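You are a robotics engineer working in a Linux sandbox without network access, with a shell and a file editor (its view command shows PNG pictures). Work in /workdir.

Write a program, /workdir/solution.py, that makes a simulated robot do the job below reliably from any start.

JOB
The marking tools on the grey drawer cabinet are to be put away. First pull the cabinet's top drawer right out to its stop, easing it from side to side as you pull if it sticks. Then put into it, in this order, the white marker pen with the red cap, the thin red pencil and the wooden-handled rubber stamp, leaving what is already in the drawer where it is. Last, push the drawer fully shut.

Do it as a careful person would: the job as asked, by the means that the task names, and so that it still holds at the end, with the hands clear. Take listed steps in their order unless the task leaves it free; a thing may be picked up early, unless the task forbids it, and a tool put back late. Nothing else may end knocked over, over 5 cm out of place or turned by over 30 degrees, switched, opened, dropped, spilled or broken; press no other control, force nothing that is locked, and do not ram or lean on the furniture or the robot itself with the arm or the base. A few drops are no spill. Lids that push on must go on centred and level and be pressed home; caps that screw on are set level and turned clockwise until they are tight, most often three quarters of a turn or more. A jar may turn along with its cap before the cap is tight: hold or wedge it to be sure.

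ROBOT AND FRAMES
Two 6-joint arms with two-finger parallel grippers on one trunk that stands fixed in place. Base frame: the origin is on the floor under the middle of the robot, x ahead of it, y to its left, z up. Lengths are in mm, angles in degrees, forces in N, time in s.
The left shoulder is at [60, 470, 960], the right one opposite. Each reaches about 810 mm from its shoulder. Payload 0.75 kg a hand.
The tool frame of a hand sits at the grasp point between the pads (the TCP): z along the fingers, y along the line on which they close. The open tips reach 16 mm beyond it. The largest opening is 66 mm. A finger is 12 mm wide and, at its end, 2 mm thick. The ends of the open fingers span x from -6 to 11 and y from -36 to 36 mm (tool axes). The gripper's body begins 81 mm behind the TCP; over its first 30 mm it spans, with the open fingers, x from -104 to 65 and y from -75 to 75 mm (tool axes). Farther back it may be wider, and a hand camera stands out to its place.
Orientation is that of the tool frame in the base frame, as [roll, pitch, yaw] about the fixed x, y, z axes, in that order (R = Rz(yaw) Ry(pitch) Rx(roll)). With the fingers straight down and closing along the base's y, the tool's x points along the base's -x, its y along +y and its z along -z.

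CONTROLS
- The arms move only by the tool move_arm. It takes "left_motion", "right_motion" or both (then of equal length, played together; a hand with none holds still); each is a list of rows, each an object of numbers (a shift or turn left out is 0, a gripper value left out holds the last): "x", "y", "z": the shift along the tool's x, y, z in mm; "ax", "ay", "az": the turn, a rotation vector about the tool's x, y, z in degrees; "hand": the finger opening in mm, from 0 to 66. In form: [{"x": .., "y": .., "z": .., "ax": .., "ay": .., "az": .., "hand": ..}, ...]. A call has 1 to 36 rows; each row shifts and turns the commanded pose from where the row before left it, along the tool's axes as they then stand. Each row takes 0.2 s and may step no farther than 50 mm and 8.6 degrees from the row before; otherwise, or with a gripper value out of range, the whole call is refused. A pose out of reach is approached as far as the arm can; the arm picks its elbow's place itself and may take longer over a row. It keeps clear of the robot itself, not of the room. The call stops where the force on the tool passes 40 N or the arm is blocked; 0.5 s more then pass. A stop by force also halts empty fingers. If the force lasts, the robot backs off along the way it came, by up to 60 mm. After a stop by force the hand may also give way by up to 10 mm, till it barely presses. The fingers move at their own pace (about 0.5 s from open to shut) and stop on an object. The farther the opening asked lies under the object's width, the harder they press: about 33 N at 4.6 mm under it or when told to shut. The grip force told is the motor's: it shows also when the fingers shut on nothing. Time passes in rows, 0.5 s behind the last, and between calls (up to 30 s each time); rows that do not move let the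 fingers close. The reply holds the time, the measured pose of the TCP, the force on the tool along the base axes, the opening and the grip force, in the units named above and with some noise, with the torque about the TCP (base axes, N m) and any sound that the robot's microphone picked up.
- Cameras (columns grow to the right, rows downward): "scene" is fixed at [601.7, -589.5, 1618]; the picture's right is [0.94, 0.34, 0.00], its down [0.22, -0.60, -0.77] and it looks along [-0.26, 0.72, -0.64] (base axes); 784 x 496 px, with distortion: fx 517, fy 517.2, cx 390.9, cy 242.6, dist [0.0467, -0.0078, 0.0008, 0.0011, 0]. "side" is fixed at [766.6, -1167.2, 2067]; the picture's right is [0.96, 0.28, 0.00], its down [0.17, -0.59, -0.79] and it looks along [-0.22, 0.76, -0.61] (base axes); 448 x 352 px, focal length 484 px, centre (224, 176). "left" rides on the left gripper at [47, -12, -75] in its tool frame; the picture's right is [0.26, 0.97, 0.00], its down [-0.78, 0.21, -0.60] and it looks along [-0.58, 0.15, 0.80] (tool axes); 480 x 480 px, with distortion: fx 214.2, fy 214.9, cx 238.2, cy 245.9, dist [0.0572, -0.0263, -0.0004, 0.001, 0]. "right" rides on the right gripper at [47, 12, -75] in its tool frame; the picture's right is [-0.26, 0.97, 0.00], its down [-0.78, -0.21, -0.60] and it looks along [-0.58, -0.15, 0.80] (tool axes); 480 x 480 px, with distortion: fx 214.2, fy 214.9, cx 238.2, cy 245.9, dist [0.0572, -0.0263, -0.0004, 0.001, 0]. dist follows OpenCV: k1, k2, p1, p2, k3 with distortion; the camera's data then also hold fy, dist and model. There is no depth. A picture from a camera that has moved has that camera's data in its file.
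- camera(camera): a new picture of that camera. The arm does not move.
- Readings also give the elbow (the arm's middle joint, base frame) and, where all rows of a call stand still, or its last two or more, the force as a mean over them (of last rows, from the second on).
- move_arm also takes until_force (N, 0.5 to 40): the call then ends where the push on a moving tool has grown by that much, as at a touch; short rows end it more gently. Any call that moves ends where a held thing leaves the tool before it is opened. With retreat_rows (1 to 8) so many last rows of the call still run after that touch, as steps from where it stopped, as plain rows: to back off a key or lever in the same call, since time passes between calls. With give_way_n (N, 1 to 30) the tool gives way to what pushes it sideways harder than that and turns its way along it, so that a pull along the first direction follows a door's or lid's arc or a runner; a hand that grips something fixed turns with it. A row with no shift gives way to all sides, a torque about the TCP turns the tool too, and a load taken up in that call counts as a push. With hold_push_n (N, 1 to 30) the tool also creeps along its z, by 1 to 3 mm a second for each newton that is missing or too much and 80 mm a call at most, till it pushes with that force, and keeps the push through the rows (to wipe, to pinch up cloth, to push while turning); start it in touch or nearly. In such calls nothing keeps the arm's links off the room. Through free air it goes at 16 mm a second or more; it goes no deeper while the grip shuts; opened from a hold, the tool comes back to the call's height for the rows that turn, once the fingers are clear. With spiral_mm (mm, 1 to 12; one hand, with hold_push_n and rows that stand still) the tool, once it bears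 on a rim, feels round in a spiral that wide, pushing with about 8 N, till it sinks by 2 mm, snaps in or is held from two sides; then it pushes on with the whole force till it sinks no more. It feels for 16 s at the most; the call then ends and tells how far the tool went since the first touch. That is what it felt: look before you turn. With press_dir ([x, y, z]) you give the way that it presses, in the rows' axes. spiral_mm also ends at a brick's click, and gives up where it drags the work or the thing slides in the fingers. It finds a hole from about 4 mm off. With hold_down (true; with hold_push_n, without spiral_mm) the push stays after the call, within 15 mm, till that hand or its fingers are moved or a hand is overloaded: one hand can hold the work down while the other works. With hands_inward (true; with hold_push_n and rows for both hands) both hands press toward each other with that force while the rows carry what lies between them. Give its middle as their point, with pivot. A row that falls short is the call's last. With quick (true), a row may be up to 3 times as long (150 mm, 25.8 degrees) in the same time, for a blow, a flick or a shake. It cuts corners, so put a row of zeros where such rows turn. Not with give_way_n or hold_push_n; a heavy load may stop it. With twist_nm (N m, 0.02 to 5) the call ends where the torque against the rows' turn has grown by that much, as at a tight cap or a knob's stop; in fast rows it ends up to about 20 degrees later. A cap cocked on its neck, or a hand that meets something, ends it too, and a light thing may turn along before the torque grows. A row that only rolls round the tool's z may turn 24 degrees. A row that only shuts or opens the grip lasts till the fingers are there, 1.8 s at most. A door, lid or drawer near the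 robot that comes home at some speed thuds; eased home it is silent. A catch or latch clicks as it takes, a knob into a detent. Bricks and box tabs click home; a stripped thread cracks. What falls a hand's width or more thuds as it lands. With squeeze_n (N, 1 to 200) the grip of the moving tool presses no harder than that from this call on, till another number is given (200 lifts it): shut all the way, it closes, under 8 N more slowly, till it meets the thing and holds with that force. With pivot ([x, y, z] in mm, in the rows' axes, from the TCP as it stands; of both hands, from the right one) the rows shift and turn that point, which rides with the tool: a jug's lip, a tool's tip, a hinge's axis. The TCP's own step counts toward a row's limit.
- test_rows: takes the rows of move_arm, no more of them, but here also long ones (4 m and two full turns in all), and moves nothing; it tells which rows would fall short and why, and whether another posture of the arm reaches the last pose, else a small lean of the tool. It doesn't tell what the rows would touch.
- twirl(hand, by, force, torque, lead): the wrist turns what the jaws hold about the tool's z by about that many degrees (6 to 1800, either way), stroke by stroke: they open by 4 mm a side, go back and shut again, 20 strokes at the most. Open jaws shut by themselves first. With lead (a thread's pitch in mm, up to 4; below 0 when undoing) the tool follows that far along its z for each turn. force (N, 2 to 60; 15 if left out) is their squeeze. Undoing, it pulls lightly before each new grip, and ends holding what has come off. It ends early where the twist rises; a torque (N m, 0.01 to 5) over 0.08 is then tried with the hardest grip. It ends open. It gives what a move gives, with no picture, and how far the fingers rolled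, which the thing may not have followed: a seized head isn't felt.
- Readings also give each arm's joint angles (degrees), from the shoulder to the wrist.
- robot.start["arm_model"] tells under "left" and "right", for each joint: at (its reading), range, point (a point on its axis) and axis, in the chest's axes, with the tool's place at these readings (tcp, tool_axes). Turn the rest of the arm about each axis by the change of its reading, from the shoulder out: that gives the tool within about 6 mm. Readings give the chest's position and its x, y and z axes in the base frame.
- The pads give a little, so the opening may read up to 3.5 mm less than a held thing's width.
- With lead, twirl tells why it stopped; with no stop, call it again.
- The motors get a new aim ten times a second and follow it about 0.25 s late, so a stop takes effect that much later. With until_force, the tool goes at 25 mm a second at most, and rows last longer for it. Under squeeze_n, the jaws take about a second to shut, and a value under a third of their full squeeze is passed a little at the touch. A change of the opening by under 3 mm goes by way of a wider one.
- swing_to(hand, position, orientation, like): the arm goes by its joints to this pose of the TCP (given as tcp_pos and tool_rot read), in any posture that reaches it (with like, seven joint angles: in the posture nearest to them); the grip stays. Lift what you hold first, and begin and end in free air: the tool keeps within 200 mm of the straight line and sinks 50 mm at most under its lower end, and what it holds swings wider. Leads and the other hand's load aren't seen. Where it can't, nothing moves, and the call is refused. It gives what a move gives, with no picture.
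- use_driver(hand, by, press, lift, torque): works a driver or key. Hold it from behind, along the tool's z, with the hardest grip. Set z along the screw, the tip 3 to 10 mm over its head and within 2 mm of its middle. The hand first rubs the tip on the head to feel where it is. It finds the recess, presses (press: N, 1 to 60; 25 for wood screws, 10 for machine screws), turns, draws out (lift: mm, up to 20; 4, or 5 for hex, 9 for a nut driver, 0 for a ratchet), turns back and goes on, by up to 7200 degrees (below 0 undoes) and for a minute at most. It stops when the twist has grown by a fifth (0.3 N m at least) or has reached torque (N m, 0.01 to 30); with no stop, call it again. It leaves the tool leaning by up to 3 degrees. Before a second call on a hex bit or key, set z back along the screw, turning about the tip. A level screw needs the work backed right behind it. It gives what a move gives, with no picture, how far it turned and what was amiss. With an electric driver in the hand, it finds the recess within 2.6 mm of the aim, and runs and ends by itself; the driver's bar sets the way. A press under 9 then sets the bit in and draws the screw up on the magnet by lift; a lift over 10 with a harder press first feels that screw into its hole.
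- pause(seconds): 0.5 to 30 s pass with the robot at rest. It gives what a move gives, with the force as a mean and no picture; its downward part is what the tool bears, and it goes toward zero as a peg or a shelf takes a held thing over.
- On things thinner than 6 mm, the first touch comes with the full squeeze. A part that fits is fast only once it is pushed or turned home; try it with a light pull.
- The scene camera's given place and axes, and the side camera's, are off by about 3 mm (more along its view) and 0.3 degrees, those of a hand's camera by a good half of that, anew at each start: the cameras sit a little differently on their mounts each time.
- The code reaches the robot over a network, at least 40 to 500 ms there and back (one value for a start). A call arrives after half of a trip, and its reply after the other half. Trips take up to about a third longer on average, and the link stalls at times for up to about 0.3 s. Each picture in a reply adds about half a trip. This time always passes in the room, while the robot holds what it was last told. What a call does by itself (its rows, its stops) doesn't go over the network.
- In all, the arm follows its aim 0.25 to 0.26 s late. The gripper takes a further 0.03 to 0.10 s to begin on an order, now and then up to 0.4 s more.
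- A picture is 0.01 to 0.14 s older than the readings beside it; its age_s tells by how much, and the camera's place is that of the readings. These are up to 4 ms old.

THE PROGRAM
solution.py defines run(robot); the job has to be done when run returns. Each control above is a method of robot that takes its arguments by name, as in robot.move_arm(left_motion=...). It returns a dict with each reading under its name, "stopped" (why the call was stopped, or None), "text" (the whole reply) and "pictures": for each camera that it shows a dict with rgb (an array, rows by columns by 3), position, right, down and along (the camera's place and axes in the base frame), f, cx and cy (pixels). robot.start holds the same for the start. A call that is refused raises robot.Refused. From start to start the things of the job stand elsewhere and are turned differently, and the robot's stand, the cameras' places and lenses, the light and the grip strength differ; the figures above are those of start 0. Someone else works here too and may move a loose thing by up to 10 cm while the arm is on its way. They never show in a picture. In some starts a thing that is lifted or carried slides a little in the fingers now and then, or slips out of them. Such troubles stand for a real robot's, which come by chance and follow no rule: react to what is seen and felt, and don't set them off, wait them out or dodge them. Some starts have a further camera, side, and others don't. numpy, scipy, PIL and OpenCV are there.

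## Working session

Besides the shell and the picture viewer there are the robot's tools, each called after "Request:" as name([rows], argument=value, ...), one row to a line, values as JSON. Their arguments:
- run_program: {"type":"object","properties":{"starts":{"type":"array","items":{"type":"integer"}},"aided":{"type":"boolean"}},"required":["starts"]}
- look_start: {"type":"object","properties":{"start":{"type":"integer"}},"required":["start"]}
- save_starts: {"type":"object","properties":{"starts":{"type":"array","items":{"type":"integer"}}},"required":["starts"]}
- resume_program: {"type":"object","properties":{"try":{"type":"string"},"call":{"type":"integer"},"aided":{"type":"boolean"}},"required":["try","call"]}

Start 0 reads:
time_s: 0.0
left_tcp_pos: [330.2, 257.0, 1120.1]
left_tool_rot: [179.6, -0.5, 179.9]
left_contact_force: [0.3, 0.0, -0.2]
left_torque: [0.04, -0.01, -0.01]
left_gripper_width: 66.0
left_grip_force: 0.1
left_joint angles: [38.2, -1.5, 0.0, 80.2, 0.0, 101.9, 38.1]
left_elbow: [100.9, 437.9, 1261.1]
right_tcp_pos: [286.3, -50.1, 1118.5]
right_tool_rot: [-179.3, -0.4, -180.0]
right_contact_force: [1.3, 2.8, 2.5]
right_torque: [0.0, 0.05, 0.02]
right_gripper_width: 66.0
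right_grip_force: 0.1
right_joint angles: [61.7, 33.4, 0.0, 28.7, 0.0, 118.7, 61.6]
right_elbow: [162.2, -281.0, 1177.9]
chest position: [-0.0, -0.0, 960.2]
chest axes: [[1.0, -0.0002, 0.0], [0.0002, 1.0, 0.0], [0.0, 0.0, 1.0]]
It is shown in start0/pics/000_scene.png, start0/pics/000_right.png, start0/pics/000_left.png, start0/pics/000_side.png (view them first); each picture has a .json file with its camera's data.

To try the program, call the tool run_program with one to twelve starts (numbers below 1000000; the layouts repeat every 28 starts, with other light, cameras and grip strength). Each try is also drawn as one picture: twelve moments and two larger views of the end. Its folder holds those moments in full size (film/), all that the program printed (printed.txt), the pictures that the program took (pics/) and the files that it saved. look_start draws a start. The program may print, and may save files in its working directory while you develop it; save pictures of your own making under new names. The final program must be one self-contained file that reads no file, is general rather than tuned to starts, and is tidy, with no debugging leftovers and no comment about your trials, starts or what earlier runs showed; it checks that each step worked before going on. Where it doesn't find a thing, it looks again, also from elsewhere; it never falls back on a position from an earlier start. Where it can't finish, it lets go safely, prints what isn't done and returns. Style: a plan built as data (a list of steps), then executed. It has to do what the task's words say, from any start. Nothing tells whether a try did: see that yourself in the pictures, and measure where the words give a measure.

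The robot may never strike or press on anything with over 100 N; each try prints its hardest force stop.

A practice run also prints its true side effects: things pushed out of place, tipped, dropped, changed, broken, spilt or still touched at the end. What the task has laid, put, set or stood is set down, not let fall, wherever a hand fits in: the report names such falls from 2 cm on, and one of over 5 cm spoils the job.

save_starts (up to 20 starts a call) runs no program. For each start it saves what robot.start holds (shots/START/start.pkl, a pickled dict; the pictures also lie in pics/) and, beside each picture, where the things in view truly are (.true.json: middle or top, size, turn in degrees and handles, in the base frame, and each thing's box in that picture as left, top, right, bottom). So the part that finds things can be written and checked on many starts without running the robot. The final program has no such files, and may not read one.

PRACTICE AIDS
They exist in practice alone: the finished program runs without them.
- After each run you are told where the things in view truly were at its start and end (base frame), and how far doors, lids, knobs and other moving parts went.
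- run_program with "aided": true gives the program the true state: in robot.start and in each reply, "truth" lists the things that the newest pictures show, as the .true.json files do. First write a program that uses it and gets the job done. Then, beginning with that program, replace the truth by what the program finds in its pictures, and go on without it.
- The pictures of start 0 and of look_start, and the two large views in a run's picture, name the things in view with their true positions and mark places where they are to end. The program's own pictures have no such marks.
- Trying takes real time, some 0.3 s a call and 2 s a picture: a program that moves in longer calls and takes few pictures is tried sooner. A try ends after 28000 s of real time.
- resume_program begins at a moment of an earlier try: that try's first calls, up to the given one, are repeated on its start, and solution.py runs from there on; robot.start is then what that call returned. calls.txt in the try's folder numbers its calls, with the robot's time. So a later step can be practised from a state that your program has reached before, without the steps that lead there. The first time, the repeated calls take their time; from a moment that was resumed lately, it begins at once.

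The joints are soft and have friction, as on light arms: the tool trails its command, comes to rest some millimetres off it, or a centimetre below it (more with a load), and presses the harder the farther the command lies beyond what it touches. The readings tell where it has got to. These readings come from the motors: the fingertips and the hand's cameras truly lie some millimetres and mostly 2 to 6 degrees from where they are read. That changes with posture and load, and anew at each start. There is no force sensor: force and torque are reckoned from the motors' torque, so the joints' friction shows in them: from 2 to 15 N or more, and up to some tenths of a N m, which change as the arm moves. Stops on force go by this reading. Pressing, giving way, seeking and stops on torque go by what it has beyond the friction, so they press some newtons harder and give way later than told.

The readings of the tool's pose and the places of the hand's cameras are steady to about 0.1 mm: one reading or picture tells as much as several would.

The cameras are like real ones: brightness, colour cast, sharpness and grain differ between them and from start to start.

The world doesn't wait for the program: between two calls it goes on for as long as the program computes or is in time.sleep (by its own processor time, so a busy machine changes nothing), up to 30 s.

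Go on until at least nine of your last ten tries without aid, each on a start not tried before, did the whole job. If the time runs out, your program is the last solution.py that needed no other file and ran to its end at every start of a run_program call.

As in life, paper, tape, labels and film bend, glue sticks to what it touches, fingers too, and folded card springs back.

```bash
cd /workdir; ls -laR . | head -50; cat start0/pics/*.json; nproc; free -g; python3 -c "import cv2, scipy, numpy; print(cv2.__version__, scipy.__version__, numpy.__version__)"; pip list 2>/dev/null
```

```text
.:
total 16
drwxr-xr-x  4 agent agent 4096 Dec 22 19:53 .
drwxr-xr-x 22 root  root  4096 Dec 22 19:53 ..
drwxr-xr-x  2 agent agent 4096 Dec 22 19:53 pics
drwxr-xr-x  3 agent agent 4096 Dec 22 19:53 start0

./pics:
total 8
drwxr-xr-x 2 agent agent 4096 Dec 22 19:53 .
drwxr-xr-x 4 agent agent 4096 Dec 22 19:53 ..

./start0:
total 12
drwxr-xr-x 3 agent agent 4096 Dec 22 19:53 .
drwxr-xr-x 4 agent agent 4096 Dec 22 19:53 ..
drwxr-xr-x 2 agent agent 4096 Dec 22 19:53 pics

./start0/pics:
total 1220
drwxr-xr-x 2 agent agent   4096 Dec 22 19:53 .
drwxr-xr-x 3 agent agent   4096 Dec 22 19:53 ..
-rw-r--r-- 1 agent agent    272 Jan  1  1970 000_left.json
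-rw-r--r-- 1 agent agent 305167 Jan  1  1970 000_left.png
-rw-r--r-- 1 agent agent    275 Jan  1  1970 000_right.json
-rw-r--r-- 1 agent agent 226331 Jan  1  1970 000_right.png
-rw-r--r-- 1 agent agent    274 Jan  1  1970 000_scene.json
-rw-r--r-- 1 agent agent 477888 Jan  1  1970 000_scene.png
-rw-r--r-- 1 agent agent    196 Jan  1  1970 000_side.json
-rw-r--r-- 1 agent agent 208674 Jan  1  1970 000_side.png
{"position": [283.1, 244.9, 1196.1], "right": [-0.2558, 0.9667, 0.0073], "down": [0.78, 0.2019, 0.5923], "along": [0.5711, 0.1571, -0.8057], "f": 214.2, "cx": 238.2, "cy": 245.9, "fy": 214.9, "dist": [0.0572, -0.0263, -0.0004, 0.001, 0], "model": "radial", "age_s": 0.022}{"position": [240.0, -36.6, 1193.9], "right": [0.254, 0.9671, -0.0138], "down": [0.7795, -0.1963, 0.5949], "along": [0.5726, -0.1618, -0.8037], "f": 214.2, "cx": 238.2, "cy": 245.9, "fy": 214.9, "dist": [0.0572, -0.0263, -0.0004, 0.001, 0], "model": "radial", "age_s": 0.039}{"position": [601.7, -589.5, 1618.0], "right": [0.9393, 0.3431, 0.0], "down": [0.2202, -0.6029, -0.7668], "along": [-0.2631, 0.7203, -0.6419], "f": 517.0, "cx": 390.9, "cy": 242.6, "fy": 517.2, "dist": [0.0467, -0.0078, 0.0008, 0.0011, 0], "model": "radial", "age_s": 0.041}{"position": [766.6, -1167.2, 2067.0], "right": [0.9594, 0.2821, 0.0], "down": [0.173, -0.5885, -0.7898], "along": [-0.2228, 0.7577, -0.6134], "f": 483.6, "cx": 224.0, "cy": 176.0, "age_s": 0.022}2
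               total        used        free      shared  buff/cache   available
Mem:               3           0           3           0           0           3
Swap:              0           0           0
4.12.0 1.16.1 2.3.5
```

View /workdir/start0/pics/000_scene.png

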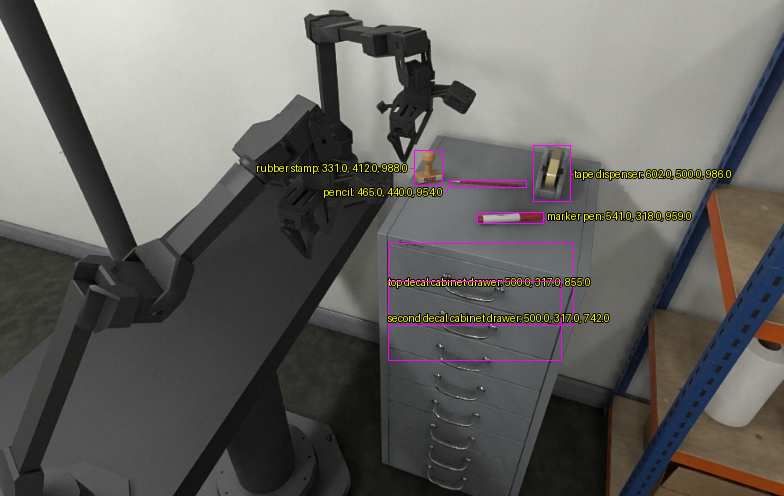

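View /workdir/start0/pics/000_right.png

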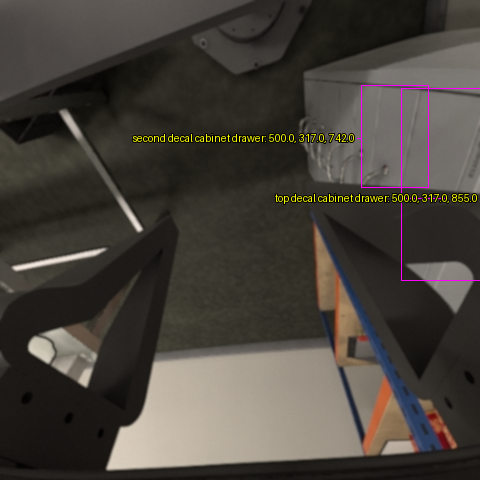

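View /workdir/start0/pics/000_left.png

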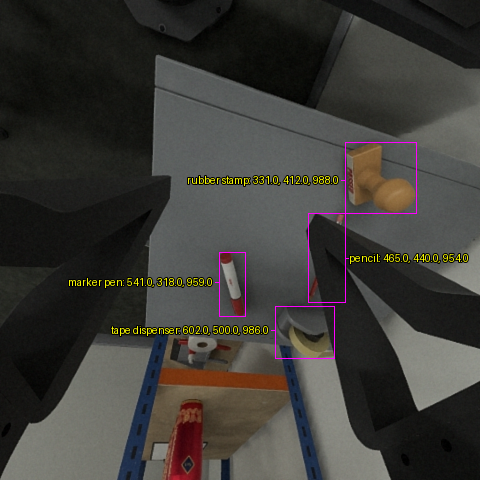

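View /workdir/start0/pics/000_side.png

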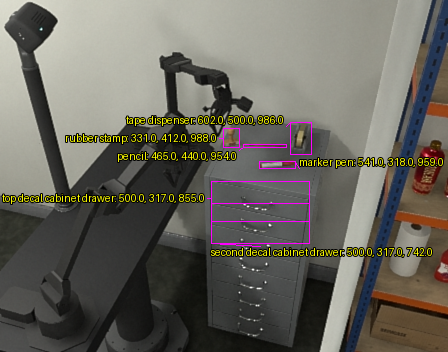

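Request:
save_starts(starts=[0,1,2,3,4,5,6,7,8,9,10,11,12,13])

```text
shots/0: start.pkl, pics/000_scene.true.json, pics/000_right.true.json, pics/000_left.true.json, pics/000_side.true.json
shots/1: start.pkl, pics/000_scene.true.json, pics/000_right.true.json, pics/000_left.true.json, pics/000_side.true.json
shots/2: start.pkl, pics/000_scene.true.json, pics/000_right.true.json, pics/000_left.true.json, pics/000_side.true.json
shots/3: start.pkl, pics/000_scene.true.json, pics/000_right.true.json, pics/000_left.true.json, pics/000_side.true.json
shots/4: start.pkl, pics/000_scene.true.json, pics/000_right.true.json, pics/000_left.true.json, pics/000_side.true.json
shots/5: start.pkl, pics/000_scene.true.json, pics/000_right.true.json, pics/000_left.true.json, pics/000_side.true.json
shots/6: start.pkl, pics/000_scene.true.json, pics/000_right.true.json, pics/000_left.true.json, pics/000_side.true.json
shots/7: start.pkl, pics/000_scene.true.json, pics/000_right.true.json, pics/000_left.true.json, pics/000_side.true.json
shots/8: start.pkl, pics/000_scene.true.json, pics/000_right.true.json, pics/000_left.true.json, pics/000_side.true.json
shots/9: start.pkl, pics/000_scene.true.json, pics/000_right.true.json, pics/000_left.true.json, pics/000_side.true.json
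shots/10: start.pkl, pics/000_scene.true.json, pics/000_right.true.json, pics/000_left.true.json, pics/000_side.true.json
shots/11: start.pkl, pics/000_scene.true.json, pics/000_right.true.json, pics/000_left.true.json, pics/000_side.true.json
shots/12: start.pkl, pics/000_scene.true.json, pics/000_right.true.json, pics/000_left.true.json, pics/000_side.true.json
shots/13: start.pkl, pics/000_scene.true.json, pics/000_right.true.json, pics/000_left.true.json, pics/000_side.true.json
```

```bash
cd /workdir; ls -R shots/0; cat shots/0/pics/000_scene.true.json; python3 -c "
import pickle
d=pickle.load(open('shots/0/start.pkl','rb'))
for k,v in d.items():
    if k=='pictures':
        for c,p in v.items(): print(c,{a:(b if a!='rgb' else b.shape) for a,b in p.items()})
    else: print(k,v)
"; python3 --version; python3 -c "import torch" ; python3 -c "import sklearn"; python3 -c "import matplotlib"; python3 -c "import mujoco"; which gcc g++
```

```text
shots/0:
pics
start.pkl

shots/0/pics:
000_left.json
000_left.png
000_left.true.json
000_right.json
000_right.png
000_right.true.json
000_scene.json
000_scene.png
000_scene.true.json
000_side.json
000_side.png
000_side.true.json
{"time_s": 0.0, "things": [{"name": "top decal cabinet drawer", "centre": [500.0, 317.0, 855.0], "handles": [[500.0, 146.0, 874.0]], "moves": "slides", "axis": [0.0, -1.0, 0.0], "now": 0.0, "shut_open": [0.0, 365.0], "box": [388, 243, 573, 325]}, {"name": "marker pen", "centre": [541.0, 318.0, 959.0], "size": [135.0, 20.0, 18.0], "yaw": 25.0, "tilt": 0, "foot_top_z": [950.0, 968.0], "box": [477, 212, 543, 223]}, {"name": "pencil", "centre": [465.0, 440.0, 954.0], "size": [172.0, 8.0, 8.0], "yaw": 13.0, "tilt": 0, "foot_top_z": [950.0, 958.0], "box": [449, 180, 526, 187]}, {"name": "rubber stamp", "centre":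 [331.0, 412.0, 988.0], "size": [60.0, 30.0, 77.0], "yaw": 37.0, "tilt": 0, "foot_top_z": [950.0, 1027.0], "box": [414, 150, 442, 185]}, {"name": "tape dispenser", "centre": [602.0, 500.0, 986.0], "size": [150.0, 58.0, 72.0], "yaw": -90.0, "tilt": 0, "foot_top_z": [950.0, 1022.0], "box": [533, 145, 570, 201]}, {"name": "second decal cabinet drawer", "centre": [500.0, 317.0, 742.0], "handles": [[500.0, 146.0, 760.0]], "moves": "slides", "axis": [0.0, -1.0, 0.0], "now": 0.0, "shut_open": [0.0, 365.0], "box": [388, 281, 561, 360]}]}stopped None
text time_s: 0.0
left_tcp_pos: [330.2, 257.0, 1120.1]
left_tool_rot: [179.6, -0.5, 179.9]
left_contact_force: [0.3, 0.0, -0.2]
left_torque: [0.04, -0.01, -0.01]
left_gripper_width: 66.0
left_grip_force: 0.1
left_joint angles: [38.2, -1.5, 0.0, 80.2, 0.0, 101.9, 38.1]
left_elbow: [100.9, 437.9, 1261.1]
right_tcp_pos: [286.3, -50.1, 1118.5]
right_tool_rot: [-179.3, -0.4, -180.0]
right_contact_force: [1.3, 2.8, 2.5]
right_torque: [0.0, 0.05, 0.02]
right_gripper_width: 66.0
right_grip_force: 0.1
right_joint angles: [61.7, 33.4, 0.0, 28.7, 0.0, 118.7, 61.6]
right_elbow: [162.2, -281.0, 1177.9]
chest position: [-0.0, -0.0, 960.2]
chest axes: [[1.0, -0.0002, 0.0], [0.0002, 1.0, 0.0], [0.0, 0.0, 1.0]]
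time_s 0.0
left_tcp_pos [330.2, 257.0, 1120.1]
left_tool_rot [179.6, -0.5, 179.9]
left_contact_force [0.3, 0.0, -0.2]
left_torque [0.04, -0.01, -0.01]
left_gripper_width 66.0
left_grip_force 0.1
left_joint angles [38.2, -1.5, 0.0, 80.2, 0.0, 101.9, 38.1]
left_elbow [100.9, 437.9, 1261.1]
right_tcp_pos [286.3, -50.1, 1118.5]
right_tool_rot [-179.3, -0.4, -180.0]
right_contact_force [1.3, 2.8, 2.5]
right_torque [0.0, 0.05, 0.02]
right_gripper_width 66.0
right_grip_force 0.1
right_joint angles [61.7, 33.4, 0.0, 28.7, 0.0, 118.7, 61.6]
right_elbow [162.2, -281.0, 1177.9]
chest position [-0.0, -0.0, 960.2]
chest axes [[1.0, -0.0002, 0.0], [0.0002, 1.0, 0.0], [0.0, 0.0, 1.0]]
scene {'position': array([ 601.7, -589.5, 1618. ]), 'right': array([0.9393, 0.3431, 0.    ]), 'down': array([ 0.2202, -0.6029, -0.7668]), 'along': array([-0.2631,  0.7203, -0.6419]), 'f': 517.0, 'cx': 390.9, 'cy': 242.6, 'fy': 517.2, 'dist': array([ 0.0467, -0.0078,  0.0008,  0.0011,  0.    ]), 'model': 'radial', 'age_s': 0.041, 'rgb': (496, 784, 3)}
right {'position': array([ 240. ,  -36.6, 1193.9]), 'right': array([ 0.254 ,  0.9671, -0.0138]), 'down': array([ 0.7795, -0.1963,  0.5949]), 'along': array([ 0.5726, -0.1618, -0.8037]), 'f': 214.2, 'cx': 238.2, 'cy': 245.9, 'fy': 214.9, 'dist': array([ 0.0572, -0.0263, -0.0004,  0.001 ,  0.    ]), 'model': 'radial', 'age_s': 0.039, 'rgb': (480, 480, 3)}
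left {'position': array([ 283.1,  244.9, 1196.1]), 'right': array([-0.2558,  0.9667,  0.0073]), 'down': array([0.78  , 0.2019, 0.5923]), 'along': array([ 0.5711,  0.1571, -0.8057]), 'f': 214.2, 'cx': 238.2, 'cy': 245.9, 'fy': 214.9, 'dist': array([ 0.0572, -0.0263, -0.0004,  0.001 ,  0.    ]), 'model': 'radial', 'age_s': 0.022, 'rgb': (480, 480, 3)}
side {'position': array([  766.6, -1167.2,  2067. ]), 'right': array([0.9594, 0.2821, 0.    ]), 'down': array([ 0.173 , -0.5885, -0.7898]), 'along': array([-0.2228,  0.7577, -0.6134]), 'f': 483.6, 'cx': 224.0, 'cy': 176.0, 'age_s': 0.022, 'rgb': (352, 448, 3)}
arm_model {'left': {'at': [38.23, -1.49, 0.0, 80.25, 0.0, 101.88, 38.11], 'range': [[-175.0, 175.0], [-104.0, 70.0], [0.0, 0.0], [2.0, 178.0], [-175.0, 175.0], [-105.0, 126.0], [-175.0, 175.0]], 'point': [[60.0, 470.0, -48.0], [60.0, 470.0, 0.0], [60.0, 470.0, 0.0], [100.6, 438.0, 301.5], [254.7, 316.6, 340.5], [331.8, 255.9, 360.0], [330.9, 256.6, 255.2]], 'axis': [[0.0, 0.0, -1.0], [0.6188, 0.7856, 0.0], [0.0, 0.0, 0.0], [0.6188, 0.7856, 0.0], [-0.7705, 0.6069, -0.195], [0.6188, 0.7856, 0.0], [0.0087, -0.0068, 0.9999]], 'slides': [False, False, False, False, False, False, False], 'tcp': [330.1, 257.3, 160.2], 'tool_axes': [[-1.0, 0.0012, 0.0079], [0.0013, 1.0, 0.0068], [-0.0079, 0.0068, -0.9999]]}, 'right': {'at': [61.69, 33.38, 0.0, 28.7, 0.04, 118.71, 61.59], 'range': [[-175.0, 175.0], [-104.0, 70.0], [0.0, 0.0], [2.0, 178.0], [-175.0, 175.0], [-105.0, 126.0], [-175.0, 175.0]], 'point': [[60.0, -470.0, -48.1], [60.0, -470.0, 0.0], [60.0, -470.0, 0.0], [161.9, -280.9, 217.8], [245.7, -125.4, 311.4], [287.6, -47.6, 358.2], [286.9, -48.8, 253.5]], 'axis': [[0.0, 0.0, 1.0], [-0.8804, 0.4743, 0.0], [0.0, 0.0, 0.0], [-0.8804, 0.4743, 0.0], [0.4191, 0.7779, 0.4682], [-0.8805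, 0.4741, 0.0005], [-0.007, -0.0118, -0.9999]], 'slides': [False, False, False, False, False, False, False], 'tcp': [286.3, -49.9, 158.5], 'tool_axes': [[-1.0, -0.0011, 0.0062], [-0.0011, 0.9999, -0.0118], [-0.0062, -0.0118, -0.9999]]}}
Python 3.13.15Traceback (most recent call last):
  File "<string>", line 1, in <module>
    import torch
ModuleNotFoundError: No module named 'torch'
Traceback (most recent call last):
  File "<string>", line 1, in <module>
    import sklearn
ModuleNotFoundError: No module named 'sklearn'
Traceback (most recent call last):
  File "<string>", line 1, in <module>
    import matplotlib
ModuleNotFoundError: No module named 'matplotlib'
which: no gcc in (/usr/local/sbin:/usr/local/bin:/usr/sbin:/usr/bin:/sbin:/bin)
which: no g++ in (/usr/local/sbin:/usr/local/bin:/usr/sbin:/usr/bin:/sbin:/bin)
```

Request:
save_starts(starts=[14,15,16,17,18,19,20,21,22,23,24,25,26,27])

```text
shots/14: start.pkl, pics/000_scene.true.json, pics/000_right.true.json, pics/000_left.true.json, pics/000_side.true.json
shots/15: start.pkl, pics/000_scene.true.json, pics/000_right.true.json, pics/000_left.true.json, pics/000_side.true.json
shots/16: start.pkl, pics/000_scene.true.json, pics/000_right.true.json, pics/000_left.true.json, pics/000_side.true.json
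shots/17: start.pkl, pics/000_scene.true.json, pics/000_right.true.json, pics/000_left.true.json, pics/000_side.true.json
shots/18: start.pkl, pics/000_scene.true.json, pics/000_right.true.json, pics/000_left.true.json, pics/000_side.true.json
shots/19: start.pkl, pics/000_scene.true.json, pics/000_right.true.json, pics/000_left.true.json, pics/000_side.true.json
shots/20: start.pkl, pics/000_scene.true.json, pics/000_right.true.json, pics/000_left.true.json, pics/000_side.true.json
shots/21: start.pkl, pics/000_scene.true.json, pics/000_right.true.json, pics/000_left.true.json, pics/000_side.true.json
shots/22: start.pkl, pics/000_scene.true.json, pics/000_right.true.json, pics/000_left.true.json, pics/000_side.true.json
shots/23: start.pkl, pics/000_scene.true.json, pics/000_right.true.json, pics/000_left.true.json, pics/000_side.true.json
shots/24: start.pkl, pics/000_scene.true.json, pics/000_right.true.json, pics/000_left.true.json, pics/000_side.true.json
shots/25: start.pkl, pics/000_scene.true.json, pics/000_right.true.json, pics/000_left.true.json, pics/000_side.true.json
shots/26: start.pkl, pics/000_scene.true.json, pics/000_right.true.json, pics/000_left.true.json, pics/000_side.true.json
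shots/27: start.pkl, pics/000_scene.true.json, pics/000_right.true.json, pics/000_left.true.json, pics/000_side.true.json
```

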